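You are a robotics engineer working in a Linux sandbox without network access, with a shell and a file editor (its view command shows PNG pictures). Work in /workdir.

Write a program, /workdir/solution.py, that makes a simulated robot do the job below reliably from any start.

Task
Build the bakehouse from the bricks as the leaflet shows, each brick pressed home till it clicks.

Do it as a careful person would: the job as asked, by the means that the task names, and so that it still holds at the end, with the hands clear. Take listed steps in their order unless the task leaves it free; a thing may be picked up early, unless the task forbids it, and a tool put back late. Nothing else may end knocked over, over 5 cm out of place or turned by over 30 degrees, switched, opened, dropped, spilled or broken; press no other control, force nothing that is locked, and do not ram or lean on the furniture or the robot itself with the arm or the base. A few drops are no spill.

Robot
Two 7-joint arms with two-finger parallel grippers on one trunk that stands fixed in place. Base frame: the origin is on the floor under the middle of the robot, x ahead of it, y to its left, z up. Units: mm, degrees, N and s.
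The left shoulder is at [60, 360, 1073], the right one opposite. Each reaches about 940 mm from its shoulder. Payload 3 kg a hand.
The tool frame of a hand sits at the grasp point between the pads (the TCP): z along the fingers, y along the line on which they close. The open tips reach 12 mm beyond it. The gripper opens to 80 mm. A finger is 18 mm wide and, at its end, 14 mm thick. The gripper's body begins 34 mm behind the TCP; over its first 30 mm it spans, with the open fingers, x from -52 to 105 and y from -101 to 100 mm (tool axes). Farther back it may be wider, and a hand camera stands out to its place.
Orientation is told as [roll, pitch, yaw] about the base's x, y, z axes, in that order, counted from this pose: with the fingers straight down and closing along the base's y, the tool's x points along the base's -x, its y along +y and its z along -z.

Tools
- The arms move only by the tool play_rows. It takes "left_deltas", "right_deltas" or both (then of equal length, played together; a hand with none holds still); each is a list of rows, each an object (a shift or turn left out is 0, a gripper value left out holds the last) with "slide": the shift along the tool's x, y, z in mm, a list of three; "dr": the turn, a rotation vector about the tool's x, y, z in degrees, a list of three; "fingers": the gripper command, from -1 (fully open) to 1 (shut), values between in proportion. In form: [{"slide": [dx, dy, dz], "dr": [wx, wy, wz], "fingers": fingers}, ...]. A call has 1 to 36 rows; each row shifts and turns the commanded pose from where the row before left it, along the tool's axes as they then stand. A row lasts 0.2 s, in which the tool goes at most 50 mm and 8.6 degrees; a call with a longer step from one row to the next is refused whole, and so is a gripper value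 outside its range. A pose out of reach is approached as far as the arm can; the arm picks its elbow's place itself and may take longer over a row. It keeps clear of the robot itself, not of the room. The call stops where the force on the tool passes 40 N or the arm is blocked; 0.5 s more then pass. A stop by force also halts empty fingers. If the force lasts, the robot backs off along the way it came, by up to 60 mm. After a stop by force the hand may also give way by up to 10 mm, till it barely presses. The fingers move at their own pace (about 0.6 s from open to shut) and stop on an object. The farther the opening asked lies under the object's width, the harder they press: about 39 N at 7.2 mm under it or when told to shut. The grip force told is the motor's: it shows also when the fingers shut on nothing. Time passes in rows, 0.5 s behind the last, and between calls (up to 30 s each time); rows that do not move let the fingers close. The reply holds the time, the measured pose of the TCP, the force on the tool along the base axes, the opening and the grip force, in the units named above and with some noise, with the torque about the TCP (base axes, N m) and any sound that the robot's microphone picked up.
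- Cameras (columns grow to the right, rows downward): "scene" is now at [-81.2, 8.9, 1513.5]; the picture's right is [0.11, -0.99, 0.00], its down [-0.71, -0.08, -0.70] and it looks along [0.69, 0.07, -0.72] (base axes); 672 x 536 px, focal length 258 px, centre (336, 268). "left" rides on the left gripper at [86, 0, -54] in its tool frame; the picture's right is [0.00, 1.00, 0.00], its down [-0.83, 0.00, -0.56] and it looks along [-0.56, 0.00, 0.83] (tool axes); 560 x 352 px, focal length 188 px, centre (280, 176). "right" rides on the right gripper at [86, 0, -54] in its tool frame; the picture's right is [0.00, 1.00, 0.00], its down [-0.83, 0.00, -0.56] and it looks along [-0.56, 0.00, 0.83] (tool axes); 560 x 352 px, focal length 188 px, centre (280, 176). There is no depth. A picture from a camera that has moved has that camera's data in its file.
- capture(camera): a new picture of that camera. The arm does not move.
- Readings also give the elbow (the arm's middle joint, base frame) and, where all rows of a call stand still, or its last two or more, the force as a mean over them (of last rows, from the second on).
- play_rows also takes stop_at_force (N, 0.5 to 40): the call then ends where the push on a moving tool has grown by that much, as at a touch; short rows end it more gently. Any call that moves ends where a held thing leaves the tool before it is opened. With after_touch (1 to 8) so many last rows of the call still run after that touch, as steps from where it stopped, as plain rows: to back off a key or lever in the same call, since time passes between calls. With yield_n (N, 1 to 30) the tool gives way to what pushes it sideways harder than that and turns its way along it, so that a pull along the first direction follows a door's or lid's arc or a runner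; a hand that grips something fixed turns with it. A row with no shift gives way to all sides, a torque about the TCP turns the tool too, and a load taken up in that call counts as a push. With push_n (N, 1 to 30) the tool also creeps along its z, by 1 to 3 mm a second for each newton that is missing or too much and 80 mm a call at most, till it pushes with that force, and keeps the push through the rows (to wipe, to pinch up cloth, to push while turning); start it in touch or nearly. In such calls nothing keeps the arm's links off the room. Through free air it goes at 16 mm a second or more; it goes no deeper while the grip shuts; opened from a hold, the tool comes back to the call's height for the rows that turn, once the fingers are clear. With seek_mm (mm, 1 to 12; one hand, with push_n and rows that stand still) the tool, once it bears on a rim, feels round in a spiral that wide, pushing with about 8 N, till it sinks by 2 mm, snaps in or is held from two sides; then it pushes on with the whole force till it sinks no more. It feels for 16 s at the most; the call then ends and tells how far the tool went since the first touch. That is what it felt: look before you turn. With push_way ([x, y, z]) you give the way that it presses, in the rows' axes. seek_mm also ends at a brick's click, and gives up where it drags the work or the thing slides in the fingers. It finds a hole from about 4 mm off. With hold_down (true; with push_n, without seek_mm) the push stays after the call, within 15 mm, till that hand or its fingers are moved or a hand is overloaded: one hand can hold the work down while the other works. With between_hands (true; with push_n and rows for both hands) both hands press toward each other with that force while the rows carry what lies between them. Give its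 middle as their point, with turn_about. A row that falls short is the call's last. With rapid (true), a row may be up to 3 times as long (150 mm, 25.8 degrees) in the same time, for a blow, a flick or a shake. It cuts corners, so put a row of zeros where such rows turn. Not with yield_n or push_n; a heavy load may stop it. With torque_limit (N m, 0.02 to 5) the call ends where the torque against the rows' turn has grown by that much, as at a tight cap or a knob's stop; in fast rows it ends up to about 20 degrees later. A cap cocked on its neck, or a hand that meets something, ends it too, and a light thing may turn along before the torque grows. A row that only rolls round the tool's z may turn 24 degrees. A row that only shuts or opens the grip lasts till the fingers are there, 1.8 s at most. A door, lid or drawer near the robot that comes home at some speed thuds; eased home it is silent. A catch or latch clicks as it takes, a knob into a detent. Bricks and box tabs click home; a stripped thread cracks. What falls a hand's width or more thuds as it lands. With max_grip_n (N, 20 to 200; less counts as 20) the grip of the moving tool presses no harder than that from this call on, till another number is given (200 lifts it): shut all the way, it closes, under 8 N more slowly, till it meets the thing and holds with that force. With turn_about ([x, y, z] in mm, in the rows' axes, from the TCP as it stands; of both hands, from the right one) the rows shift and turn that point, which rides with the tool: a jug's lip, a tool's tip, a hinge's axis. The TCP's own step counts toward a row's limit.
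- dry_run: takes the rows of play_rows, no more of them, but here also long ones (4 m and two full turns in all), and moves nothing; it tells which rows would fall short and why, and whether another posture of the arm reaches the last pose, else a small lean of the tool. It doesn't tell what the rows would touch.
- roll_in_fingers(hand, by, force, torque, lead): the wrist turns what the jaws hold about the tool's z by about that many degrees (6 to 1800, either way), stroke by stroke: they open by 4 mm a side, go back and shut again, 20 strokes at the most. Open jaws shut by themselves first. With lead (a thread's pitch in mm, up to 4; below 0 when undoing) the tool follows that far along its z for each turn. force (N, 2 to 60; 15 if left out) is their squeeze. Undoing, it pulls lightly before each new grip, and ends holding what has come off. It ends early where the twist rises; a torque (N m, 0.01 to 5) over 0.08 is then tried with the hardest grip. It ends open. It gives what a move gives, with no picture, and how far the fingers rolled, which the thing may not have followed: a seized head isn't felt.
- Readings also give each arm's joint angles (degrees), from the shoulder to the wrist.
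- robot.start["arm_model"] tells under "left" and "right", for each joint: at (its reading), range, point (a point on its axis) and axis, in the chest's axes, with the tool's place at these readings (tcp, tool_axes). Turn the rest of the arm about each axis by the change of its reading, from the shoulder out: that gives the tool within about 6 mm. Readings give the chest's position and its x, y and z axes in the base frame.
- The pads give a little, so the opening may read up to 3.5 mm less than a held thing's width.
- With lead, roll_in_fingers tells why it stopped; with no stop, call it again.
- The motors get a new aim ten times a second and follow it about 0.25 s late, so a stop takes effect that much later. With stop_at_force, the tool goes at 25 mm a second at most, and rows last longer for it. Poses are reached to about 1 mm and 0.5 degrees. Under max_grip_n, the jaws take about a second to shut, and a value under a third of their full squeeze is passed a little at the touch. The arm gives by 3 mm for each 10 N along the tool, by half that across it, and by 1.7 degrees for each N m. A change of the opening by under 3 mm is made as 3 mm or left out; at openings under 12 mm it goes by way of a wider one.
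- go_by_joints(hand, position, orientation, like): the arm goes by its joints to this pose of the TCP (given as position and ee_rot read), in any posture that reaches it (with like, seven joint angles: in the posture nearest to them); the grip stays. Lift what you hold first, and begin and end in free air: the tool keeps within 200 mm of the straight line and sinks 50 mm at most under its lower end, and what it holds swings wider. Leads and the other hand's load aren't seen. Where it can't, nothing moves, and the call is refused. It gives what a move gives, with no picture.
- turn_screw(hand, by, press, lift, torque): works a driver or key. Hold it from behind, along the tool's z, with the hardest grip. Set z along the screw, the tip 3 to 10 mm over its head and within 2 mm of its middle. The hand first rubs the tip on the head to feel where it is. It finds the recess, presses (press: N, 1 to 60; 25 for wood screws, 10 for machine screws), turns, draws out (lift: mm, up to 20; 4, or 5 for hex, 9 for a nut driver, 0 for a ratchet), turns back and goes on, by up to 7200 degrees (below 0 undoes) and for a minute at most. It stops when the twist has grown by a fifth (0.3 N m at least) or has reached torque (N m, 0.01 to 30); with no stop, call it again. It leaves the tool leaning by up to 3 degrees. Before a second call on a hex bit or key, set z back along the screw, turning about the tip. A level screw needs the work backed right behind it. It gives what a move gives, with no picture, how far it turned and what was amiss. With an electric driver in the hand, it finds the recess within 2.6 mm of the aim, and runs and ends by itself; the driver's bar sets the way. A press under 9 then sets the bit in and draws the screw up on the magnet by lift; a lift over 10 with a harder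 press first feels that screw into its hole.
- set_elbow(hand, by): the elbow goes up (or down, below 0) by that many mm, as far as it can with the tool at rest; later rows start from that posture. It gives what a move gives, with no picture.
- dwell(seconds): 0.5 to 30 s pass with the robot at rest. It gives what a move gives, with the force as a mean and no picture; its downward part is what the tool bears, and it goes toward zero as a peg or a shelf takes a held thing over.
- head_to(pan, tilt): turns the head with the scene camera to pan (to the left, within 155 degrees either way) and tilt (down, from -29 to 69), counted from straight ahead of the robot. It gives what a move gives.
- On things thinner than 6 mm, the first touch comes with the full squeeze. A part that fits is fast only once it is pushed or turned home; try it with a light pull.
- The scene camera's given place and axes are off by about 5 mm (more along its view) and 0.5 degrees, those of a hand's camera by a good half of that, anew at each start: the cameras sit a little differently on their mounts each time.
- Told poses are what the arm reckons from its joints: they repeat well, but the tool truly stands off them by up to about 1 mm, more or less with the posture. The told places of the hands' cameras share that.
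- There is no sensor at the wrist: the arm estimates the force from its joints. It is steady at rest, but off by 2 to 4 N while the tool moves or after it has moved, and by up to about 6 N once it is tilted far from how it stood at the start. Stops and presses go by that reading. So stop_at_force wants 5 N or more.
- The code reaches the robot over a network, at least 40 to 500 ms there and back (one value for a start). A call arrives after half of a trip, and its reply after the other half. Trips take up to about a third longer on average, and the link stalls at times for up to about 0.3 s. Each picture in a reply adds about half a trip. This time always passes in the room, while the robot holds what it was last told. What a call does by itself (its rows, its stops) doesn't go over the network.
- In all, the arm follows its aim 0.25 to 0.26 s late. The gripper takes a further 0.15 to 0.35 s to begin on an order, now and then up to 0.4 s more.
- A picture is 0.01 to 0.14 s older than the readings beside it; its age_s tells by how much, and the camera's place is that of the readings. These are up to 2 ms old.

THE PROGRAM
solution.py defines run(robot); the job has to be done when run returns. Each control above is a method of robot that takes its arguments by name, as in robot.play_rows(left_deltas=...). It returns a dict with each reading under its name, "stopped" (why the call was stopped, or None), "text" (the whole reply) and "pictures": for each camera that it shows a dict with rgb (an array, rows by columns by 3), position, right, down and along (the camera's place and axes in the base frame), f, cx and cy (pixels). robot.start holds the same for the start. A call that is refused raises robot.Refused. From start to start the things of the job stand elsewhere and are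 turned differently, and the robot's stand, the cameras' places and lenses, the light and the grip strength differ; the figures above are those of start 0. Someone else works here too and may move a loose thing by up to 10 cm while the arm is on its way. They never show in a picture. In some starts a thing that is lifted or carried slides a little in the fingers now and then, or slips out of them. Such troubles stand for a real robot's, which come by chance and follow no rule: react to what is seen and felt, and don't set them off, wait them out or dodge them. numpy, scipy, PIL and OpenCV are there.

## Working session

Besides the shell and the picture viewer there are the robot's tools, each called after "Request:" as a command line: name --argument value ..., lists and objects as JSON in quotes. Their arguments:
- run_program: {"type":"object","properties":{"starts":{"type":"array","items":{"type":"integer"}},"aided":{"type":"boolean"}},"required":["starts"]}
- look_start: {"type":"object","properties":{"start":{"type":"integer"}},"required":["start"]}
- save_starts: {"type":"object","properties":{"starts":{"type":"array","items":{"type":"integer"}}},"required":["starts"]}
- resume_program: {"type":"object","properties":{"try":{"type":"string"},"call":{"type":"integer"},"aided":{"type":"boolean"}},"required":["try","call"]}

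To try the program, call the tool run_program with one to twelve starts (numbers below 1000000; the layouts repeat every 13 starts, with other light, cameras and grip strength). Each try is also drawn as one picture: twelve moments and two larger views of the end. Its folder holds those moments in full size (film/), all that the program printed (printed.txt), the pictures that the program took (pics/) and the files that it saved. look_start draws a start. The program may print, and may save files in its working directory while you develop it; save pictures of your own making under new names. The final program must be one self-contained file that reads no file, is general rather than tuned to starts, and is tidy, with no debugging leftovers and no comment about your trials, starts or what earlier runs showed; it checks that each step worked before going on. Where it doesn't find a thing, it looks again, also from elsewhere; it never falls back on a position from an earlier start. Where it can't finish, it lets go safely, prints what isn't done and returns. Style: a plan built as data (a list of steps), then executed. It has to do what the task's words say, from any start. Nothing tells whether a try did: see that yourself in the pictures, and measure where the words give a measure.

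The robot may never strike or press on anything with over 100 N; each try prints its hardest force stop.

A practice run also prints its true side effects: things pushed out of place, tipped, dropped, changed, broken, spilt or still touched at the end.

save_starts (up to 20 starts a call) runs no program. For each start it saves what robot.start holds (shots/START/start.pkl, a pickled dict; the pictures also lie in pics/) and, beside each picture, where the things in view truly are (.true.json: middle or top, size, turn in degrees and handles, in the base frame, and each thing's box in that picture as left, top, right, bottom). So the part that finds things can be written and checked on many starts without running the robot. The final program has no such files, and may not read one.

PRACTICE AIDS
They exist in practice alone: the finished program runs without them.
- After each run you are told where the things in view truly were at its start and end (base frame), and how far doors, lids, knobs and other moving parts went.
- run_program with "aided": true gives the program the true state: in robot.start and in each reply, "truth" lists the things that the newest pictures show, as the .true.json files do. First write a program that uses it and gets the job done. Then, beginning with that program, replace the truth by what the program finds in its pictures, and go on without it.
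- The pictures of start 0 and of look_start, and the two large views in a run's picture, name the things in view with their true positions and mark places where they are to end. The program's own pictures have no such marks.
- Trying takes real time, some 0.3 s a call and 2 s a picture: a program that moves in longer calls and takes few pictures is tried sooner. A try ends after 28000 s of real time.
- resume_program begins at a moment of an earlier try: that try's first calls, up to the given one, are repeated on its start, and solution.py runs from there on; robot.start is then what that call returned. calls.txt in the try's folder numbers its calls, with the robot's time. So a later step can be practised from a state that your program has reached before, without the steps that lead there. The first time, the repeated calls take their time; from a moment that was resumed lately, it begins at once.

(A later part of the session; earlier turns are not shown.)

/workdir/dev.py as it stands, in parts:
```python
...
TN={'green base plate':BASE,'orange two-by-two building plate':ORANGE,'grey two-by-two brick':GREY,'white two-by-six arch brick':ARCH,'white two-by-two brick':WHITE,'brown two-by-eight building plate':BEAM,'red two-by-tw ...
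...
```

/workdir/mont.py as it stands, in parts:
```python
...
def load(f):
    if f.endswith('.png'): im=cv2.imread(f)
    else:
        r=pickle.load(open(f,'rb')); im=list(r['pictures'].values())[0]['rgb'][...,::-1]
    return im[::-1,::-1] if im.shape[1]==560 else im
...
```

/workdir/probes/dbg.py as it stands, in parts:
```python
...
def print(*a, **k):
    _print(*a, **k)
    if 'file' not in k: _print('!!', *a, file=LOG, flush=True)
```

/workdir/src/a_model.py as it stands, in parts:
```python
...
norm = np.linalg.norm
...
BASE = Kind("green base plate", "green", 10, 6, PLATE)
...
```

```bash
cd /workdir; awk '/PERFORM Carry right red brick/{f=1} f' runs/017_start9/log.txt | grep -v "^  look\|settled" | cut -c1-230 | awk '/PERFORM Carry left brown brick/{exit} {print}'
```

```text
PERFORM Carry right red brick [ 655.58 -520.53    5.22] tilt 0 step
   play r 8 {'stop_at_force': 7} t 581.2 at [ 655.6 -520.9  761.4] off [ 0.02 -0.37 -1.22  0.2  -0.1   0.02] F [1.1, 0.4, 0.7] w 40.7  []
   play r 1 {} t 582.7 at [ 655.6 -520.8  761.3] off [ 0.01 -0.27 -1.12  0.2  -0.1   0.02] F [1.0, 0.6, 0.8] w 30.7  []
  load [  0.37  -0.25 -20.59   0.42   0.1   -0.11] 0.57
  measure green base plate [ 636.46 -173.21  742.45   -0.24    0.51  -89.57] 0.73
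  load [  0.7   -0.21 -20.9    0.44   0.18  -0.02] 0.56
  seat base [ 636.46 -173.21  742.45   -0.24    0.51  -89.57] part rel [-1.2  -2.03 30.17] pos [-17.2   13.97 100.57]
   play r 8 {'stop_at_force': 7} t 594.6 at [ 651.9 -158.5  839.6] off [ 0.35  0.9   1.55 -0.16  0.15  0.05] F [0.6, 0.9, 0.9] w 30.7  []
  measure green base plate [ 636.76 -173.04  741.24   -0.45    0.25  -89.63] 0.54
  load [  0.36  -0.17 -20.79   0.63   0.28  -0.06] 0.58
  seat base [ 636.76 -173.04  741.24   -0.45    0.25  -89.63] part rel [ 0.67 -1.07  7.78] pos [-15.33  14.93  78.18]
   play r 6 {'push_n': 16} t 606.5 at [ 654.1 -157.3  835.6] off [-0.47 -0.66  3.91  0.07 -0.23 -0.16] F [-4.5, -0.9, 17.1] w 30.7  ['heard: click']
   play r 5 {'push_n': 3} t 608.3 at [ 653.3 -157.6  835.6] off [ 0.29  0.8  -0.01  0.    0.4   0.2 ] F [0.8, 0.5, 2.5] w 30.7  []
  measure green base plate [ 637.79 -172.79  741.24   -0.46    0.23  -89.64] 0.55
  load [  0.52  -0.14 -20.84   0.72   0.29   0.11] 0.59
  seat base [ 637.79 -172.79  741.24   -0.46    0.23  -89.64] part rel [ 0.17 -0.73  3.79] pos [-15.83  15.27  74.19]
  BIAS red brick clicked True [-0.17  0.73  3.79 -0.1   0.14 -0.12] cam dir 180
   play r 1 {} t 612.6 at [ 652.9 -157.4  834. ] off [0.1  1.21 1.59 0.   0.4  0.2 ] F [0.1, 0.8, 0.3] w 40.7  []
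  measure green base plate [ 637.11 -172.59  743.93   -0.62    0.6   -89.64] 0.79
  GAP 0.51
  examine red brick -> red slope [705.62 -29.21 741.48   0.     0.   164.73] 0.35 | red two-by-three sloped br [705.0, -30.0, 752.0] 165.0
  examine red slope -> red slope [ 798.61 -191.67  741.17    0.      0.     14.79] 0.32 | red two-by-three sloped br [798.0, -192.0, 752.0] 15.0
PERFORM Carry right red slope [ 798.61 -191.67   14.79] tilt 0 step
   play r 5 {} t 630.2 at [ 793.8 -194.7  786.1] off [ 1.42 -1.7   2.08  0.2   0.5   0.19] F [1.6, 1.2, -0.6] w 40.7  []
   play r 10 {'stop_at_force': 7} t 634.2 at [ 794.7 -191.6  757.6] off [-0.24  1.07 -0.92  0.4  -0.1  -0.31] F [1.4, 0.2, 0.3] w 40.7  []
   play r 1 {} t 635.7 at [ 794.7 -191.6  757.8] off [-0.24  1.07 -1.12  0.3  -0.2  -0.3 ] F [0.8, 0.5, 0.4] w 30.8  []
  load [  4.69  -0.36 -17.49   0.33   0.15  -0.49] 0.61
  measure green base plate [ 638.5  -174.33  744.09    0.25   -0.96  -89.36] 0.79
  load [  4.93  -0.39 -17.64   0.71   0.14  -0.75] 0.63
  seat base [ 638.5  -174.33  744.09    0.25   -0.96  -89.36] part rel [ 3.32  0.61 29.92] pos [-59.32  15.39 100.32]
   play r 8 {'stop_at_force': 7} t 647.4 at [ 651.8 -120.5  839.6] off [-0.39  0.27 -0.22  0.12  0.06 -0.12] F [1.5, 0.1, -0.1] w 30.9  []
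  measure green base plate [ 638.1  -173.09  741.64    0.07    0.43  -89.86] 0.77
  load [  4.25  -0.31 -17.31   0.67   0.14  -0.56] 0.78
  seat base [ 638.1  -173.09  741.64    0.07    0.43  -89.86] part rel [ 1.71  1.8  10.41] pos [-57.71  14.2   80.81]
  measure green base plate [ 637.87 -172.78  741.34   -0.42    0.14  -89.76] 0.62
  load [  3.8   -0.38 -17.06   0.71   0.17  -0.59] 0.79
  seat base [ 637.87 -172.78  741.34   -0.42    0.14  -89.76] part rel [-1.69 -0.21  7.5 ] pos [-54.31  16.21  77.9 ]
   play r 6 {'push_n': 16} t 666.5 at [ 654.9 -119.7  830.9] off [-0.85 -0.83  3.73  0.33 -0.25  0.11] F [-2.7, 0.6, 15.9] w 30.9  []
   play r 6 {'push_n': 24} t 668.5 at [ 655.3 -119.5  828.2] off [-0.19 -0.38  2.7  -0.    0.1  -0.  ] F [-5.6, -1.3, 24.1] w 30.9  ['heard: click']
   play r 5 {'push_n': 3} t 670.3 at [ 654.5 -120.   828.5] off [ 0.49  0.8  -0.31  0.1   0.   -0.  ] F [2.0, 1.6, 2.9] w 30.8  []
  measure green base plate [ 639.21 -172.49  742.27    0.07   -0.31  -89.77] 0.66
  load [  5.9   -0.3  -18.28   0.61   0.18  -0.64] 0.79
  seat base [ 639.21 -172.49  742.27    0.07   -0.31  -89.77] part rel [ 2.42 -0.53 -2.02] pos [-58.42  16.53  68.38]
  BIAS red slope clicked True [ 2.42 -0.53 -2.02  0.37 -0.13 -0.31] cam dir -180
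   play r 1 {} t 674.0 at [ 653.7 -120.1  826.2] off [ 0.59  1.62  1.99 -0.    0.2  -0.4 ] F [1.8, 1.5, -0.4] w 40.8  []
  measure green base plate [ 636.21 -173.11  742.79    0.23    0.12  -88.16] 0.74
  GAP -1.25
  examine red slope -> red slope [706.81 -29.81 740.59   0.     0.   164.37] 0.39 | red two-by-three sloped br [705.0, -30.0, 752.0] 165.0
PERFORM Carry right red slope [706.81 -29.81 164.37] tilt 15 step
   play r 13 {'stop_at_force': 7} t 688.0 at [710.9 -31.1 757.9] off [-0.45 -0.14  0.58  0.    0.    0.36] F [1.4, 0.0, -0.5] w 40.8  []
   play r 1 {} t 689.5 at [711. -31. 758.] off [-0.49 -0.02  0.47  0.    0.    0.36] F [1.3, -0.1, -0.5] w 30.9  []
  load [   0.56   -0.23  -18.21   23.33    0.51 -178.43] 0.51
  measure green base plate None
   play r 14 {'stop_at_force': 7} t 707.4 at [712.  -31.4 758.3] off [-1.14 -0.47 -0.7  -0.04  0.1  -0.03] F [0.7, 0.6, -0.2] w 30.9  []
   play r 1 {} t 708.8 at [712.1 -31.7 758.3] off [-1.31 -0.73 -0.74 -0.04  0.1  -0.03] F [1.0, 0.5, -0.1] w 41.0  []
!! Step 7: the house isn't where it was.
   play r 1 {} t 711.3 at [711.3 -31.5 803.2] off [-0.54 -0.75 -0.43 -0.04  0.1  -0.03] F [2.1, 0.7, -1.1] w 49.0  []
  examine red slope -> red slope [708.38 -30.05 740.06   0.     0.   163.98] 0.36 | red two-by-three sloped br [706.0, -31.0, 752.0] 165.0
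PERFORM Carry right red slope [708.38 -30.05 163.98] tilt 15 step
   play r 13 {'stop_at_force': 7} t 735.5 at [713.9 -32.5 758.3] off [-1.98 -0.83 -0.24  0.1   0.1   0.37] F [2.2, -0.2, -0.2] w 40.0  []
   play r 1 {} t 737.0 at [713.9 -32.5 758.4] off [-1.96 -0.83 -0.34  0.1   0.1   0.37] F [2.1, -0.2, -0.1] w 30.9  []
  load [  -1.7    -0.36  -18.88   20.17    0.16 -178.77] 0.47
  measure green base plate [ 636.1  -172.32  742.06   -0.61   -0.01  -88.25] 0.67
  load [  -1.6    -0.31  -18.93   20.34    0.02 -178.8 ] 0.69
  seat base [ 636.1  -172.32  742.06   -0.61   -0.01  -88.25] part rel [ 3.07 -0.06 31.36] pos [ 27.07  15.94 101.76]
   play r 8 {'stop_at_force': 7} t 749.1 at [ 654.3 -191.8  838.3] off [ 1.02 -1.26  0.01  0.06  0.03  0.09] F [0.8, 0.7, 1.7] w 30.9  []
  measure green base plate [ 636.34 -172.08  741.75    0.42    0.11  -88.29] 0.65
  load [  -1.86   -0.35  -18.99   20.48   -0.05 -178.71] 0.77
  seat base [ 636.34 -172.08  741.75    0.42    0.11  -88.29] part rel [1.59 1.79 8.49] pos [25.59 17.79 78.89]
   play r 6 {'push_n': 16} t 760.9 at [ 653.8 -190.5  832.6] off [ 0.22 -1.96  3.62  0.24  0.36  0.3 ] F [-3.6, -3.5, 14.8] w 30.9  []
   play r 6 {'push_n': 24} t 763.0 at [ 654.3 -190.3  832.5] off [-0.2  -0.5   0.06  0.1  -0.3   0.  ] F [-4.2, -3.2, 23.9] w 30.9  []
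   play r 6 {'push_n': 30} t 765.0 at [ 654.6 -190.2  832.5] off [-0.29 -0.81  0.04  0.2  -0.5   0.01] F [-7.2, -4.5, 30.5] w 30.9  []
   play r 5 {'push_n': 3} t 766.9 at [ 653.5 -190.9  832.5] off [ 0.36  0.31  0.18  0.12 -0.3  -0.09] F [0.6, 0.0, 2.6] w 30.9  []
  measure green base plate [ 637.19 -172.66  743.72   -0.11   -0.27  -88.38] 0.66
  load [ -2.04  -0.24 -18.56 -20.4   -0.4  178.74] 0.81
  BIAS failed the red slope doesn't sit right in the fingers
   play r 1 {} t 770.6 at [ 652.3 -191.1  837.6] off [ 0.09  1.54  2.06 -0.1  -0.4   0.  ] F [0.0, -0.8, -1.8] w 30.9  []
  measure green base plate [ 637.88 -173.04  744.93    0.43   -0.66  -88.55] 0.67
  load [ -1.99  -0.27 -18.71 -20.38  -0.24 178.61] 0.77
  seat base [ 637.88 -173.04  744.93    0.43   -0.66  -88.55] part rel [0.28 0.84 6.43] pos [24.28 16.84 76.83]
  measure green base plate [ 637.86 -174.69  742.65    0.02   -0.27  -88.25] 0.88
  load [ -1.8   -0.17 -18.81 -20.3   -0.76 178.72] 0.7
  seat base [ 637.86 -174.69  742.65    0.02   -0.27  -88.25] part rel [-0.18  0.9  30.68] pos [ 23.82  16.9  101.08]
   play r 8 {'stop_at_force': 7} t 782.4 at [ 653.9 -193.5  838.1] off [-0.08 -0.1   0.48 -0.02  0.08 -0.2 ] F [1.8, 1.0, 1.2] w 30.9  []
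  measure green base plate [ 637.71 -174.49  741.54    0.35   -0.18  -88.41] 0.88
  load [ -1.86  -0.18 -18.7  -20.22  -0.83 178.69] 0.77
  seat base [ 637.71 -174.49  741.54    0.35   -0.18  -88.41] part rel [0.84 0.37 8.83] pos [24.84 16.37 79.23]
   play r 6 {'push_n': 16} t 794.6 at [ 654.1 -192.3  832.4] off [-0.78 -0.74  3.81 -0.23 -0.05  0.1 ] F [-2.6, -1.9, 15.9] w 30.9  []
   play r 6 {'push_n': 24} t 796.6 at [ 654.2 -192.2  832.4] off [-0.1  -0.1  -0.02 -0.    0.    0.  ] F [-3.9, -3.5, 23.9] w 30.9  []
   play r 6 {'push_n': 30} t 798.7 at [ 654.6 -192.   832.3] off [-0.3  -0.51  0.04 -0.    0.    0.  ] F [-5.6, -4.1, 29.3] w 30.9  []
   play r 5 {'push_n': 3} t 800.5 at [ 653.7 -192.6  832.5] off [ 0.31  0.41 -0.04  0.1   0.    0.  ] F [1.3, 0.5, 1.9] w 30.9  []
  measure green base plate [ 637.88 -172.25  743.71   -0.25   -0.34  -88.31] 0.64
  load [ -2.19  -0.14 -18.45 -20.2   -1.12 178.84] 0.79
  seat base [ 637.88 -172.25  743.71   -0.25   -0.34  -88.31] part rel [ 2.81 -0.28  1.23] pos [26.81 15.72 71.63]
  BIAS red slope clicked False [ 2.81 -0.28  1.23  0.23  0.8  -0.27] cam dir 0
  measure green base plate [ 638.13 -172.34  743.14    0.94    0.27  -88.74] 0.76
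  load [ -1.97  -0.19 -18.63 -20.17  -0.9  178.69] 0.77
  seat base [ 638.13 -172.34  743.14    0.94    0.27  -88.74] part rel [0.87 0.28 8.2 ] pos [24.87 16.28 78.6 ]
  measure green base plate [ 637.4  -171.99  741.49   -0.32    0.24  -88.26] 0.72
  load [  -2.15   -0.09  -18.57   20.06    1.34 -178.85] 0.71
  seat base [ 637.4  -171.99  741.49   -0.32    0.24  -88.26] part rel [ 2.15 -0.71 31.67] pos [ 26.15  15.29 102.07]
   play r 8 {'stop_at_force': 7} t 815.0 at [ 653.7 -190.9  836.4] off [ 0.06  0.53  0.56  0.24 -0.04 -0.19] F [1.8, 0.2, -0.6] w 30.9  []
  measure green base plate [ 637.15 -171.35  741.64    0.62    0.83  -88.34] 0.69
  load [ -2.09  -0.17 -18.55 -20.04  -1.08 178.8 ] 0.77
  seat base [ 637.15 -171.35  741.64    0.62    0.83  -88.34] part rel [0.36 0.08 7.4 ] pos [24.36 16.08 77.8 ]
   play r 6 {'push_n': 16} t 823.9 at [ 654.9 -190.8  832.4] off [-0.69 -0.31  3.59  0.13  0.59 -0.03] F [-2.2, -0.4, 16.6] w 30.9  []
   play r 6 {'push_n': 24} t 825.9 at [ 655.6 -190.4  832.5] off [-0.35 -0.71 -0.17 -0.1  -0.1   0.  ] F [-4.6, -1.8, 24.3] w 30.9  []
   play r 6 {'push_n': 30} t 828.0 at [ 655.7 -190.3  832.5] off [-0.44 -0.82 -0.19  0.   -0.3   0.  ] F [-4.0, -1.0, 29.5] w 30.9  []
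   play r 5 {'push_n': 3} t 829.9 at [ 654.5 -190.8  832.4] off [-0.01  0.4  -0.01 -0.1  -0.2   0.  ] F [2.1, 2.0, 3.2] w 30.9  []
  measure green base plate [ 638.58 -172.05  744.19    0.21   -0.03  -88.55] 0.68
  load [ -2.72  -0.21 -18.17 -16.61  -0.97 179.13] 0.82
  BIAS failed the red slope doesn't sit right in the fingers
  measure green base plate [ 638.86 -171.82  744.96    0.6     0.07  -88.66] 0.68
  load [ -2.2   -0.14 -18.45 -19.98  -1.01 178.82] 0.77
  seat base [ 638.86 -171.82  744.96    0.6     0.07  -88.66] part rel [ 0.38 -0.15  5.55] pos [24.38 15.85 75.95]
  measure green base plate None
   play r 14 {'stop_at_force': 7} t 849.7 at [713.  -30.4 758.1] off [ 1.74  0.59 -0.04 -0.23  0.05 -0.51] F [1.2, 0.3, 1.8] w 30.9  []
   play r 1 {} t 851.3 at [712.9 -30.7 757.1] off [ 1.53  0.29  0.94 -0.23  0.05 -0.51] F [1.9, 0.1, -0.4] w 41.0  []
!! Step 7: the house isn't where it was.
   play r 1 {} t 854.0 at [713.1 -31.  802.6] off [ 1.37  0.05  0.4  -0.23  0.05 -0.51] F [1.4, 0.7, -1.9] w 49.0  []
  examine red slope -> red slope [707.23 -28.54 740.56   0.     0.   164.21] 0.35 | red two-by-three sloped br [706.0, -29.0, 752.0] 165.0
PERFORM Carry right red slope [707.23 -28.54 164.21] tilt 15 step
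   play r 13 {'stop_at_force': 7} t 878.4 at [713.8 -30.3 757.6] off [ 0.91  0.09  1.26 -0.18  0.2  -0.08] F [2.2, -0.7, -0.8] w 40.0  []
   play r 1 {} t 879.9 at [713.9 -30.3 757.9] off [ 0.89  0.12  0.94 -0.18  0.1  -0.08] F [2.7, -0.6, -0.8] w 30.9  []
  load [  -1.66   -0.3   -18.61   23.53    0.28 -178.38] 0.48
  measure green base plate [ 637.91 -171.75  741.7    -0.36    0.34  -88.36] 0.7
  load [  -1.61   -0.22  -18.69   23.42    0.62 -178.23] 0.69
  seat base [ 637.91 -171.75  741.7    -0.36    0.34  -88.36] part rel [ 1.08 -0.82 29.78] pos [ 25.08  15.18 100.18]
   play r 8 {'stop_at_force': 7} t 892.9 at [ 654.3 -190.6  835.4] off [-0.26  0.57  1.71  0.31 -0.27  0.06] F [0.2, 0.8, 0.5] w 30.9  []
  measure green base plate [ 638.07 -171.32  741.28   -0.12    0.21  -88.28] 0.63
  load [  -1.8    -0.21  -18.41   23.37    0.47 -178.23] 0.76
  seat base [ 638.07 -171.32  741.28   -0.12    0.21  -88.28] part rel [ 1.48 -0.22  6.68] pos [25.48 15.78 77.08]
   play r 6 {'push_n': 16} t 905.2 at [ 655.1 -188.5  832.1] off [-1.77 -0.39  4.02  0.19 -0.26  0.14] F [-1.6, -0.4, 13.6] w 30.9  []
   play r 6 {'push_n': 24} t 907.2 at [ 655.5 -188.   828.1] off [-1.51 -0.37  3.74 -0.05 -0.1  -0.19] F [-5.9, -2.9, 25.4] w 30.9  ['heard: click']
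   play r 5 {'push_n': 3} t 909.0 at [ 654.8 -188.5  828. ] off [ 0.44  0.71  0.21 -0.03  0.1   0.1 ] F [0.9, 0.3, 3.6] w 30.9  []
  measure green base plate [ 638.52 -171.8   742.52    0.11    0.31  -88.63] 0.66
  load [  -2.07   -0.18  -18.2    23.29    1.02 -178.04] 0.77
  seat base [ 638.52 -171.8   742.52    0.11    0.31  -88.63] part rel [-0.85  0.23 -1.36] pos [23.15 16.23 69.04]
  BIAS red slope clicked True [-0.85  0.23 -1.36 -0.13 -0.31  0.4 ] cam dir 0
   play r 1 {} t 912.9 at [ 653.7 -188.4  827.9] off [ 0.29  1.81  0.27 -0.    0.1  -0.  ] F [0.4, -0.2, 0.7] w 41.0  []
  measure green base plate [ 636.73 -171.66  741.31   -0.46    0.12  -88.74] 0.75
  GAP -0.29
  examine black brick -> black brick [ 761.54 -524.65  739.76    0.      0.     22.1 ] 0.26 | black two-by-two brick [759.0, -525.0, 752.0] -67.0
PERFORM Carry right black brick [ 761.54 -524.65   22.1 ] tilt 0 step
   play r 8 {'stop_at_force': 7} t 926.6 at [ 760.  -525.1  759. ] off [ 1.59  0.16  1.18 -0.1   0.1  -0.1 ] F [0.1, 0.6, -0.6] w 41.0  []
   play r 1 {} t 928.1 at [ 760.1 -525.1  759. ] off [ 1.5   0.12  1.18 -0.1   0.1  -0.1 ] F [0.2, 0.7, -0.3] w 30.9  []
   play r 1 {} t 929.2 at [ 759.6 -525.9  792.5] off [ 2.27 -0.43  2.68 -0.1   0.2  -0.1 ] F [1.1, 1.0, -2.3] w 30.9  []
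  load [  1.77  -0.26 -18.87   0.37   0.02  -0.19] 0.47
  measure green base plate [ 636.49 -171.86  745.36    0.07    0.8   -88.44] 0.76
  load [  1.95  -0.19 -18.97   0.42   0.06  -0.04] 0.62
  seat base [ 636.49 -171.86  745.36    0.07    0.8   -88.44] part rel [-2.   -0.33 29.28] pos [-18.    15.67 118.88]
   play r 7 {'stop_at_force': 7} t 941.6 at [ 653.4 -158.   863.1] off [-0.51 -0.67 -1.67  0.24  0.22 -0.1 ] F [1.2, -0.2, -0.1] w 30.9  []
  measure green base plate [ 636.67 -171.93  741.6    -0.5     0.5   -88.39] 0.61
  load [  1.71  -0.18 -18.85   0.46   0.12   0.04] 0.7
  seat base [ 636.67 -171.93  741.6    -0.5     0.5   -88.39] part rel [ 0.33  0.38 13.47] pos [-15.67  16.38 103.07]
  measure green base plate [ 636.72 -172.13  741.49   -0.52    0.4   -88.41] 0.59
  load [  1.52  -0.15 -18.8    0.53   0.19   0.03] 0.67
  seat base [ 636.72 -172.13  741.49   -0.52    0.4   -88.41] part rel [ 0.27 -0.08  6.9 ] pos [-15.73  15.92  96.5 ]
   play r 4 {} t 954.1 at [ 653.2 -157.7  856. ] off [-0.03 -0.7  -2.53  0.17  0.16  0.2 ] F [1.8, 0.8, 2.7] w 30.9  []
   play r 4 {} t 955.8 at [ 653.3 -157.2  855.5] off [-0.24 -0.95 -2.36  0.15 -0.19 -0.08] F [2.2, 0.8, 3.9] w 30.9  []
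   play r 6 {'push_n': 16} t 959.5 at [ 653.2 -158.1  852.7] off [ 0.55 -1.06  0.52  0.07 -0.17 -0.1 ] F [1.4, -2.0, 14.5] w 30.9  ['heard: click']
   play r 5 {'push_n': 3} t 961.4 at [ 652.  -157.7  852.7] off [ 0.12  0.12  0.52 -0.03 -0.17 -0.2 ] F [3.5, -0.2, 3.3] w 30.9  []
  measure green base plate [ 636.52 -171.58  741.52   -0.56    0.32  -88.41] 0.6
  load [  1.62  -0.18 -18.85   0.53   0.24   0.18] 0.67
  seat base [ 636.52 -171.58  741.52   -0.56    0.32  -88.41] part rel [ 0.82 -0.78  3.49] pos [-15.18  15.22  93.09]
  BIAS black brick clicked True [-0.82  0.78  3.49  0.23 -0.15  0.3 ] cam dir -180
   play r 1 {} t 966.0 at [ 651.9 -157.7  852.7] off [ 0.12  0.22  0.52 -0.03 -0.17 -0.1 ] F [2.4, 0.0, -0.5] w 41.0  []
  measure green base plate [ 636.36 -171.31  743.67    0.21    0.98  -88.57] 0.75
  GAP 0.86
  examine brown brick -> brown brick [747.59  51.13 738.86   0.     0.   -42.92] 0.36 | brown two-by-two brick [748.0, 51.0, 752.0] -133.0
```

View /workdir/runs/017_start9/film.png

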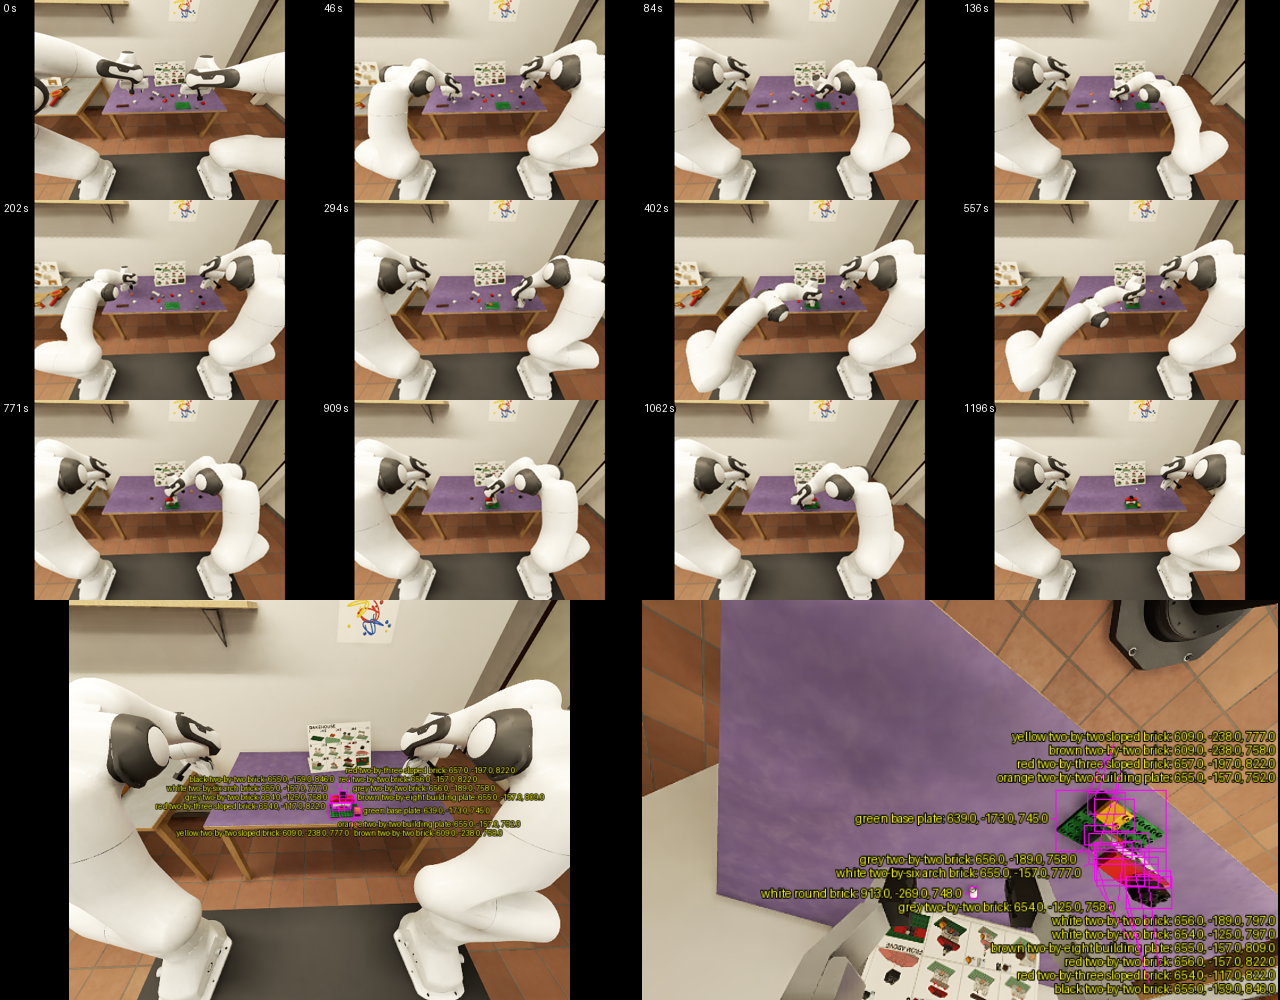

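```bash
cd /workdir; awk '/PERFORM Carry left white brick/{f=1} f' runs/017_start9/log.txt | grep -v "settled" | cut -c1-200 | awk '/PERFORM Carry right red brick/{exit} {print}' | grep -v "^  load\|measure green" ; cat > t17.py <<'E'
from dev import *
import sys
run=sys.argv[1]
prev={}
for f in sorted(glob.glob(f'runs/{run}/v*.pkl')):
    d=pickle.load(open(f,'rb'))
    n=int(f[-7:-4])
    if n<int(sys.argv[2]) or n>int(sys.argv[3]): continue
    ts=[t for t in d['truth'] if t['name'] in TN]
    b=[t for t in ts if TN[t['name']] is BASE]
    if not b: continue
    b=b[0]
    row=[]
    for t in ts:
        if norm(np.subtract(t['centre'],b['centre'])[:2])<90 and t['centre'][2]>795 or t is b:
            row.append(f"{TN[t['name']].name.replace(' brick','')}:{t['centre'][2]:.0f}")
    print(n,d['load'] and d['load'][0],' '.join(row))
E
python t17.py 017_start9 75 140
```

```text
PERFORM Carry left white brick [694.48 239.68 -28.53] tilt 0 step
   play l 8 {'stop_at_force': 7} t 415.5 at [694.7 239.1 760.3] off [-0.47 -0.4  -0.12 -0.2   0.3  -0.23] F [-2.2, 2.4, 0.0] w 40.4  []
   play l 1 {} t 417.1 at [694.6 239.  760.3] off [-0.43 -0.54 -0.12 -0.2   0.3  -0.23] F [-2.2, 2.4, 0.0] w 30.7  []
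  look v053 left at [694.9 239.2 795.6] -28 cam-tcp [-0.29  0.55 -0.64] cpu 61 J [32, 42, -22, 103, 23, 39, -32]
  look v054 left at [ 648.8 -124.2  836.6] -89 cam-tcp [-0.18  0.32 -0.36] cpu 62 J [45, 56, -8, 67, 8, 57, -53]
  seat base [ 633.8  -171.69  740.46    0.14    0.31  -88.71] part rel [ 0.26 -0.09 31.38] pos [-47.74  15.91  76.18]
   play l 8 {'stop_at_force': 7} t 428.6 at [ 649.2 -123.9  811.2] off [-0.34  0.42  1.16  0.08  0.36  0.03] F [-2.2, 0.0, 2.5] w 30.7  []
  look v055 left at [ 649.2 -123.9  811.2] -89 cam-tcp [-0.22  0.41 -0.44] cpu 63 J [45, 59, -8, 66, 8, 57, -52]
  seat base [ 633.98 -171.66  740.04    0.55    0.49  -88.66] part rel [-0.62  0.27  6.16] pos [-48.62  16.27  50.96]
   play l 6 {'push_n': 16} t 440.5 at [ 650.  -125.5  805. ] off [-1.66  0.94  7.77 -0.08 -0.32 -0.01] F [-4.5, 5.2, 16.5] w 30.7  ['heard: click']
   play l 5 {'push_n': 3} t 442.4 at [ 649.8 -125.3  805. ] off [ 0.2 -0.2  0.   0.   0.1 -0.1] F [0.1, 1.0, 3.3] w 30.7  []
  look v056 left at [ 649.8 -125.3  805. ] -89 cam-tcp [-0.39  0.14 -0.32] cpu 64 J [44, 60, -7, 65, 7, 56, -52]
  seat base [ 634.56 -173.08  740.11    0.23    0.29  -88.67] part rel [0.35 0.14 0.04] pos [-47.65  16.14  44.84]
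  BIAS white brick clicked True [0.35 0.14 0.04 0.09 0.05 0.1 ] cam dir 180
   play l 1 {} t 445.6 at [ 649.  -124.8  803.5] off [ 0.71 -0.99  1.5   0.1   0.7  -0.1 ] F [-0.4, 0.2, -0.6] w 40.7  []
  look v057 left at [ 649.1 -124.7  848.9] -89 cam-tcp [ 0.01  0.12 -0.71] cpu 66 J [44, 55, -8, 66, 6, 59, -52]
  GAP 0.78
   play l 23 {} t 454.4 at [638.4 480.2 975.8] off [ 1.64 -0.59 -2.8  -0.2   0.3  -0.1 ] F [-0.9, -0.1, -0.3] w 40.7  []
  look v058 right at [ 786.2 -286.   809.9] 121 cam-tcp [-0.26  0.53  0.62] cpu 68 J [1, 51, 6, 80, -7, 49, -112]
  examine white brick -> white brick [ 786.44 -280.62  741.64    0.      0.     32.98] 0.25 | white two-by-two brick [786.0, -281.0, 752.0] -147.0
PERFORM Carry right white brick [ 786.44 -280.62   32.98] tilt 0 step
   play r 8 {'stop_at_force': 7} t 466.3 at [ 787.1 -280.2  759.7] off [ 0.01 -0.78  0.48 -0.    0.1   0.08] F [1.3, 0.9, 0.7] w 41.0  []
   play r 1 {} t 467.7 at [ 787.2 -280.2  759.9] off [ 0.06 -0.86  0.28 -0.    0.1   0.08] F [1.3, 0.8, 0.5] w 30.7  []
  look v059 right at [ 786.  -280.7  794.6] 123 cam-tcp [0.51 0.78 0.85] cpu 68 J [2, 53, 6, 79, -6, 48, -113]
  look v060 right at [ 650.6 -189.2  837. ] 92 cam-tcp [-0.27  0.52  0.21] cpu 69 J [13, 30, 3, 113, -3, 36, -74]
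  seat base [ 634.34 -172.92  741.67   -0.27    0.43  -89.23] part rel [-0.77 -0.4  31.37] pos [15.23 15.6  76.17]
   play r 8 {'stop_at_force': 7} t 478.3 at [ 651.  -190.1  812.6] off [-0.8  -0.21  0.74  0.2  -0.04  0.22] F [-0.8, 1.2, -0.3] w 30.7  []
  look v061 right at [ 651.  -190.1  812.6] 91 cam-tcp [0.15 0.36 0.35] cpu 71 J [14, 34, 2, 112, -2, 34, -74]
  seat base [ 634.88 -172.74  741.39   -0.36    0.12  -89.25] part rel [1.34 0.17 7.66] pos [17.34 16.17 52.46]
   play r 6 {'push_n': 16} t 483.7 at [ 652.1 -188.6  804.8] off [-0.99 -1.48  7.37  0.28 -0.38  0.16] F [-6.0, 1.3, 16.8] w 30.7  ['heard: click']
   play r 5 {'push_n': 3} t 485.6 at [ 652.1 -188.6  804.8] off [ 0.   0.   0.  -0.   0.1  0. ] F [-0.4, 1.7, 2.4] w 30.7  []
  look v062 right at [ 652.1 -188.6  804.8] 91 cam-tcp [0.34 0.51 0.26] cpu 72 J [14, 35, 2, 112, -2, 34, -74]
  seat base [ 635.99 -172.78  741.23   -0.35    0.14  -89.16] part rel [-0.45  0.34 -0.09] pos [15.55 16.34 44.71]
  BIAS white brick clicked True [ 0.45 -0.34 -0.09 -0.26 -0.21 -0.12] cam dir -179
   play r 1 {} t 489.1 at [ 651.1 -188.8  802.2] off [ 0.18  0.99  2.6  -0.    0.1   0.  ] F [-0.3, 1.6, -0.7] w 40.7  ['heard: pop']
   play r 2 {} t 490.4 at [ 650.2 -189.4  847.3] off [ 0.58  0.91 -0.1  -0.    0.    0.  ] F [1.0, 1.9, -0.9] w 40.7  ['heard: pop']
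  look v063 right at [ 650.2 -189.4  847.3] 91 cam-tcp [0.2  0.6  0.26] cpu 74 J [14, 29, 2, 113, -2, 38, -74]
  GAP -0.01
  look v064 left at [640.6 360.7 809.3] -87 cam-tcp [-0.16  0.48 -0.68] cpu 75 J [17, 31, -16, 120, 16, 31, -98]
  examine long brown plate -> long brown plate [642.53 361.32 739.97   0.     0.   -87.15] 0.46 | brown two-by-eight buildin [643.0, 361.0, 745.0] 93.0
PERFORM Carry left long brown plate [642.53 361.32 -87.15] tilt 0 step
   play l 9 {'stop_at_force': 7} t 505.8 at [643.8 361.4 755. ] off [ 0.02  1.27 -0.32 -0.1   0.2   0.05] F [-1.6, -0.1, 0.4] w 40.7  []
   play l 1 {} t 507.2 at [643.7 361.4 754.9] off [ 0.02  1.17 -0.22 -0.1   0.2   0.05] F [-1.6, -0.1, 0.4] w 30.7  []
  look v065 left at [643.4 360.9 789.7] -87 cam-tcp [-0.05  0.49 -0.19] cpu 76 J [15, 34, -14, 119, 16, 29, -98]
  look v066 left at [ 654.5 -156.2  851.4] -90 cam-tcp [ 0.    0.29 -0.7 ] cpu 77 J [46, 62, -8, 54, 8, 65, -52]
  seat base [ 637.3  -172.27  740.42    0.25    0.24  -89.11] part rel [ 0.18  1.57 31.54] pos [-15.82  17.57  95.54]
   play l 8 {'stop_at_force': 7} t 520.5 at [ 654.2 -155.8  826.1] off [-0.11  1.29  0.57 -0.01  0.2  -0.08] F [-1.4, 1.8, -0.7] w 30.7  []
  look v067 left at [ 654.2 -155.8  826.1] -89 cam-tcp [-0.14  0.17 -0.44] cpu 79 J [46, 65, -8, 53, 8, 63, -51]
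  seat base [ 637.14 -172.41  740.16    0.32    0.21  -89.14] part rel [-0.47  1.43  6.87] pos [-16.47  17.43  70.87]
   play l 6 {'push_n': 16} t 526.3 at [ 653.6 -157.7  821.9] off [-1.62  2.05  4.4  -0.25 -0.14  0.21] F [-6.6, 5.5, 16.5] w 30.7  ['heard: click']
   play l 5 {'push_n': 3} t 528.1 at [ 653.2 -157.2  821.9] off [ 0.5 -0.4 -0.   0.  -0.   0. ] F [-2.5, 1.6, 2.3] w 30.7  []
  look v068 left at [ 653.2 -157.2  821.9] -90 cam-tcp [-0.26  0.67 -0.3 ] cpu 81 J [45, 64, -8, 54, 8, 62, -51]
  seat base [ 636.81 -172.72  740.27    0.15    0.31  -89.41] part rel [0.24 0.37 2.84] pos [-15.76  16.37  66.84]
  BIAS long brown plate clicked True [ 0.24  0.37  2.84  0.19 -0.19  0.05] cam dir 180
   play l 1 {} t 531.7 at [ 653.2 -156.   818.8] off [ 1.7  -0.41  3.1   0.    0.   -0.5 ] F [-1.9, 0.2, -0.2] w 40.7  []
  look v069 left at [ 652.2 -156.2  863.9] -89 cam-tcp [-0.12  0.18  0.31] cpu 83 J [46, 60, -8, 56, 7, 65, -50]
  GAP 2.42
   play l 1 {} t 536.6 at [ 651.8 -124.1  845.7] off [-0.04 -0.81 -0.37 -0.    0.3   0.1 ] F [-1.0, 0.5, -0.6] w 0.0  []
   play l 6 {'stop_at_force': 7} t 538.7 at [ 652.5 -124.8  833.8] off [-0.75 -0.12 -0.46 -0.    0.3   0.1 ] F [0.6, 1.5, 0.2] w 0.0  []
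   play l 6 {'push_n': 16} t 540.7 at [ 653.8 -124.9  827.9] off [-0.88  1.13  5.45 -0.3  -0.2   0.1 ] F [-2.9, 3.6, 16.9] w 0.0  []
   play l 6 {'push_n': 24} t 542.8 at [ 654.  -125.   827.8] off [-0.1  0.2  0.1  0.  -0.2 -0. ] F [-3.5, 5.3, 23.2] w 0.0  []
   play l 6 {'push_n': 30} t 544.9 at [ 654.3 -125.5  827.5] off [-0.61  0.49  0.41  0.   -0.3   0.1 ] F [-5.6, 7.5, 29.2] w 0.0  []
   play l 5 {'push_n': 3} t 546.8 at [ 652.7 -125.   827.7] off [-0.08 -1.1   0.19  0.3   0.4   0.  ] F [0.1, 0.6, 3.4] w 0.0  []
   play l 1 {} t 548.0 at [ 652.  -124.4  841.2] off [ 0.53 -1.81  1.68  0.3   0.5   0.  ] F [-2.0, 2.4, 0.4] w 0.0  []
   play l 6 {'stop_at_force': 7} t 552.7 at [ 654.2 -188.   835.1] off [ 0.03  0.59 -1.75  0.2  -0.1  -0.  ] F [0.3, 2.7, 0.1] w 0.0  []
   play l 6 {'push_n': 16} t 554.7 at [ 654.4 -189.   827. ] off [-0.96  0.68  6.35 -0.2  -0.3  -0.  ] F [-3.4, 3.1, 15.2] w 0.0  []
   play l 6 {'push_n': 24} t 556.7 at [ 654.5 -189.   826.9] off [-0.   0.1  0.1 -0.  -0.1 -0. ] F [-5.1, 3.7, 23.5] w 0.0  []
   play l 6 {'push_n': 30} t 558.8 at [ 654.6 -189.1  826.8] off [-0.1  0.2  0.2 -0.1 -0.2 -0. ] F [-4.2, 4.5, 29.0] w 0.0  []
   play l 5 {'push_n': 3} t 560.6 at [ 653.  -187.6  827.2] off [ 1.42 -1.37 -0.23  0.5   0.3   0.  ] F [-0.2, 1.7, 4.2] w 0.0  []
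   play l 1 {} t 561.9 at [ 646.6 -181.5  839.6] off [ 1.43 -1.2   2.37  0.4   0.2   0.  ] F [-0.9, 2.4, -0.9] w 0.0  []
  look v070 left at [ 647.4 -182.7  866.3] -89 cam-tcp [ 0.26  0.73 -0.18] cpu 84 J [46, 65, -6, 46, 5, 68, -48]
  GAP -0.09
  look v071 right at [ 654.4 -520.7  816.2] 5 cam-tcp [-0.4  -0.14 -0.05] cpu 87 J [-4, 34, -12, 112, 11, 35, -28]
  examine red brick -> red brick [ 655.58 -520.53  740.44    0.      0.      5.22] 0.3 | red two-by-two brick [654.0, -520.0, 752.0] 6.0
75 red brick green base plate:745 white:797 white:797 long brown plate:809 red:826
76 None green base plate:745 white:797 white:797 long brown plate:809 red:826
77 None green base plate:745 white:797 white:797 long brown plate:809 red:826
78 None green base plate:745 white:797 white:797 long brown plate:809 red:826
79 red slope green base plate:745 white:797 white:797 long brown plate:809 red:826
80 red slope green base plate:745 white:797 white:797 long brown plate:809 red:826 red slope:855
81 red slope green base plate:745 white:797 white:797 long brown plate:809 red:826 red slope:833
82 red slope green base plate:745 white:797 white:797 long brown plate:809 red:826 red slope:829
83 red slope green base plate:745 white:797 white:797 long brown plate:809 red:826 red slope:822
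84 None green base plate:745 white:797 white:796 long brown plate:809 red:826 red slope:822
85 None green base plate:745 white:797 white:796 long brown plate:809 red:826 red slope:822
86 red slope green base plate:745 white:797 white:796 long brown plate:809 red:826 red slope:822
87 red slope green base plate:745 white:797 white:796 long brown plate:809 red:826 red slope:854 red slope:822
88 None green base plate:745 white:797 white:796 long brown plate:809 red:826 red slope:822
89 None green base plate:745 white:797 white:796 long brown plate:809 red:826 red slope:822
90 red slope green base plate:745 white:797 white:796 long brown plate:809 red:826 red slope:822
91 red slope green base plate:745 white:797 white:796 long brown plate:809 red:826 red slope:855 red slope:822
92 red slope green base plate:745 white:797 white:796 long brown plate:809 red:826 red slope:831 red slope:822
93 red slope green base plate:745 white:796 white:797 long brown plate:809 red:826 red slope:826 red slope:822
94 red slope green base plate:745 white:797 white:797 long brown plate:809 red:826 red slope:833 red slope:822
95 red slope green base plate:745 white:797 white:797 long brown plate:809 red:826 red slope:855 red slope:822
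96 red slope green base plate:745 white:797 white:797 long brown plate:809 red:826 red slope:832 red slope:822
97 red slope green base plate:745 white:797 white:797 long brown plate:809 red:826 red slope:826 red slope:822
98 red slope green base plate:745 white:797 white:797 long brown plate:809 red:826 red slope:833 red slope:822
99 red slope green base plate:745 white:797 white:797 long brown plate:809 red:826 red slope:855 red slope:822
100 red slope green base plate:745 white:797 white:797 long brown plate:809 red:826 red slope:830 red slope:822
101 red slope green base plate:745 white:797 white:797 long brown plate:809 red:826 red slope:826 red slope:822
102 red slope green base plate:745 white:797 white:797 long brown plate:809 red:826 red slope:832 red slope:822
103 red slope green base plate:745 white:797 white:797 long brown plate:809 red:826 red slope:853 red slope:822
104 None green base plate:745 white:797 white:797 long brown plate:809 red:826 red slope:822
105 None green base plate:745 white:797 white:797 long brown plate:809 red:826 red slope:822
106 red slope green base plate:745 white:797 white:797 long brown plate:809 red:826 red slope:822
107 red slope green base plate:745 white:797 white:797 long brown plate:809 red:826 red slope:853 red slope:822
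108 red slope green base plate:745 white:797 white:797 long brown plate:809 red:826 red slope:829 red slope:822
109 red slope green base plate:745 white:796 white:797 long brown plate:809 red:826 red slope:822 red slope:822
110 None green base plate:745 white:797 white:797 long brown plate:809 red:826 red slope:822 red slope:822
111 None green base plate:745 white:797 white:797 long brown plate:809 red:826 red slope:822 red slope:822
112 black brick green base plate:745 white:797 white:797 long brown plate:809 red:826 red slope:822 red slope:822
113 black brick green base plate:745 white:797 white:797 long brown plate:809 red:826 red slope:822 red slope:822 black:875
114 black brick green base plate:745 white:797 white:797 long brown plate:809 red:826 red slope:822 red slope:822 black:856
115 black brick green base plate:745 white:797 white:797 long brown plate:809 red:825 red slope:822 red slope:822 black:849
116 black brick green base plate:745 white:797 white:797 long brown plate:809 red:822 red slope:822 red slope:822 black:845
117 None green base plate:745 white:797 white:797 long brown plate:809 red:822 red slope:822 red slope:822 black:845
118 None green base plate:745 white:797 white:797 long brown plate:809 red:822 red slope:822 red slope:822 black:845
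119 brown brick green base plate:745 white:797 white:797 long brown plate:809 red:822 red slope:822 red slope:822 black:845
120 brown brick green base plate:745 white:797 white:797 long brown plate:809 red:822 red slope:822 red slope:822 black:845
121 brown brick green base plate:745 white:797 white:797 long brown plate:809 red:822 red slope:822 red slope:822 black:845
122 brown brick green base plate:745 white:797 white:797 long brown plate:809 red:822 red slope:822 red slope:822 black:845
123 None green base plate:745 white:797 white:797 long brown plate:809 red:822 red slope:822 red slope:822 black:845
124 None green base plate:745 white:797 white:797 long brown plate:809 red:822 red slope:822 red slope:822 black:845
125 None green base plate:745 white:797 white:797 long brown plate:809 red:822 red slope:822 red slope:822 black:845
126 None green base plate:745 white:797 white:797 long brown plate:809 red:822 red slope:822 red slope:822 black:845
127 white round brick green base plate:745 white:797 white:797 long brown plate:809 red:822 red slope:822 red slope:822 black:845
128 white round brick green base plate:745 white:797 white:797 long brown plate:809 red:822 red slope:822 red slope:822 black:845 white round:893
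129 white round brick green base plate:745 white:797 white:797 long brown plate:809 red:822 red slope:822 red slope:822 black:845 white round:871
130 white round brick green base plate:745 white:796 white:797 long brown plate:809 red:822 red slope:822 red slope:822 black:846 white round:867
131 None green base plate:745 white:796 white:797 long brown plate:809 red:822 red slope:822 red slope:822 black:846
132 None green base plate:745 white:797 white:797 long brown plate:809 red:822 red slope:822 red slope:822 black:846
133 None green base plate:745 white:797 white:797 long brown plate:809 red:822 red slope:822 red slope:822 black:846
134 yellow slope green base plate:745 white:797 white:797 long brown plate:809 red:822 red slope:822 red slope:822 black:846
135 None green base plate:745 white:797 white:797 long brown plate:809 red:822 red slope:822 red slope:822 black:846
136 yellow slope green base plate:745 white:797 white:797 long brown plate:809 red:822 red slope:822 red slope:822 black:846
137 yellow slope green base plate:745 white:797 white:797 long brown plate:809 red:822 red slope:822 red slope:822 black:846 yellow slope:809
138 yellow slope green base plate:745 white:797 white:797 long brown plate:809 red:822 red slope:822 red slope:822 black:846
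139 yellow slope green base plate:745 white:797 white:797 long brown plate:809 red:822 red slope:822 red slope:822 black:846
140 yellow slope green base plate:745 white:797 white:797 long brown plate:809 red:822 red slope:822 red slope:822 black:846
```

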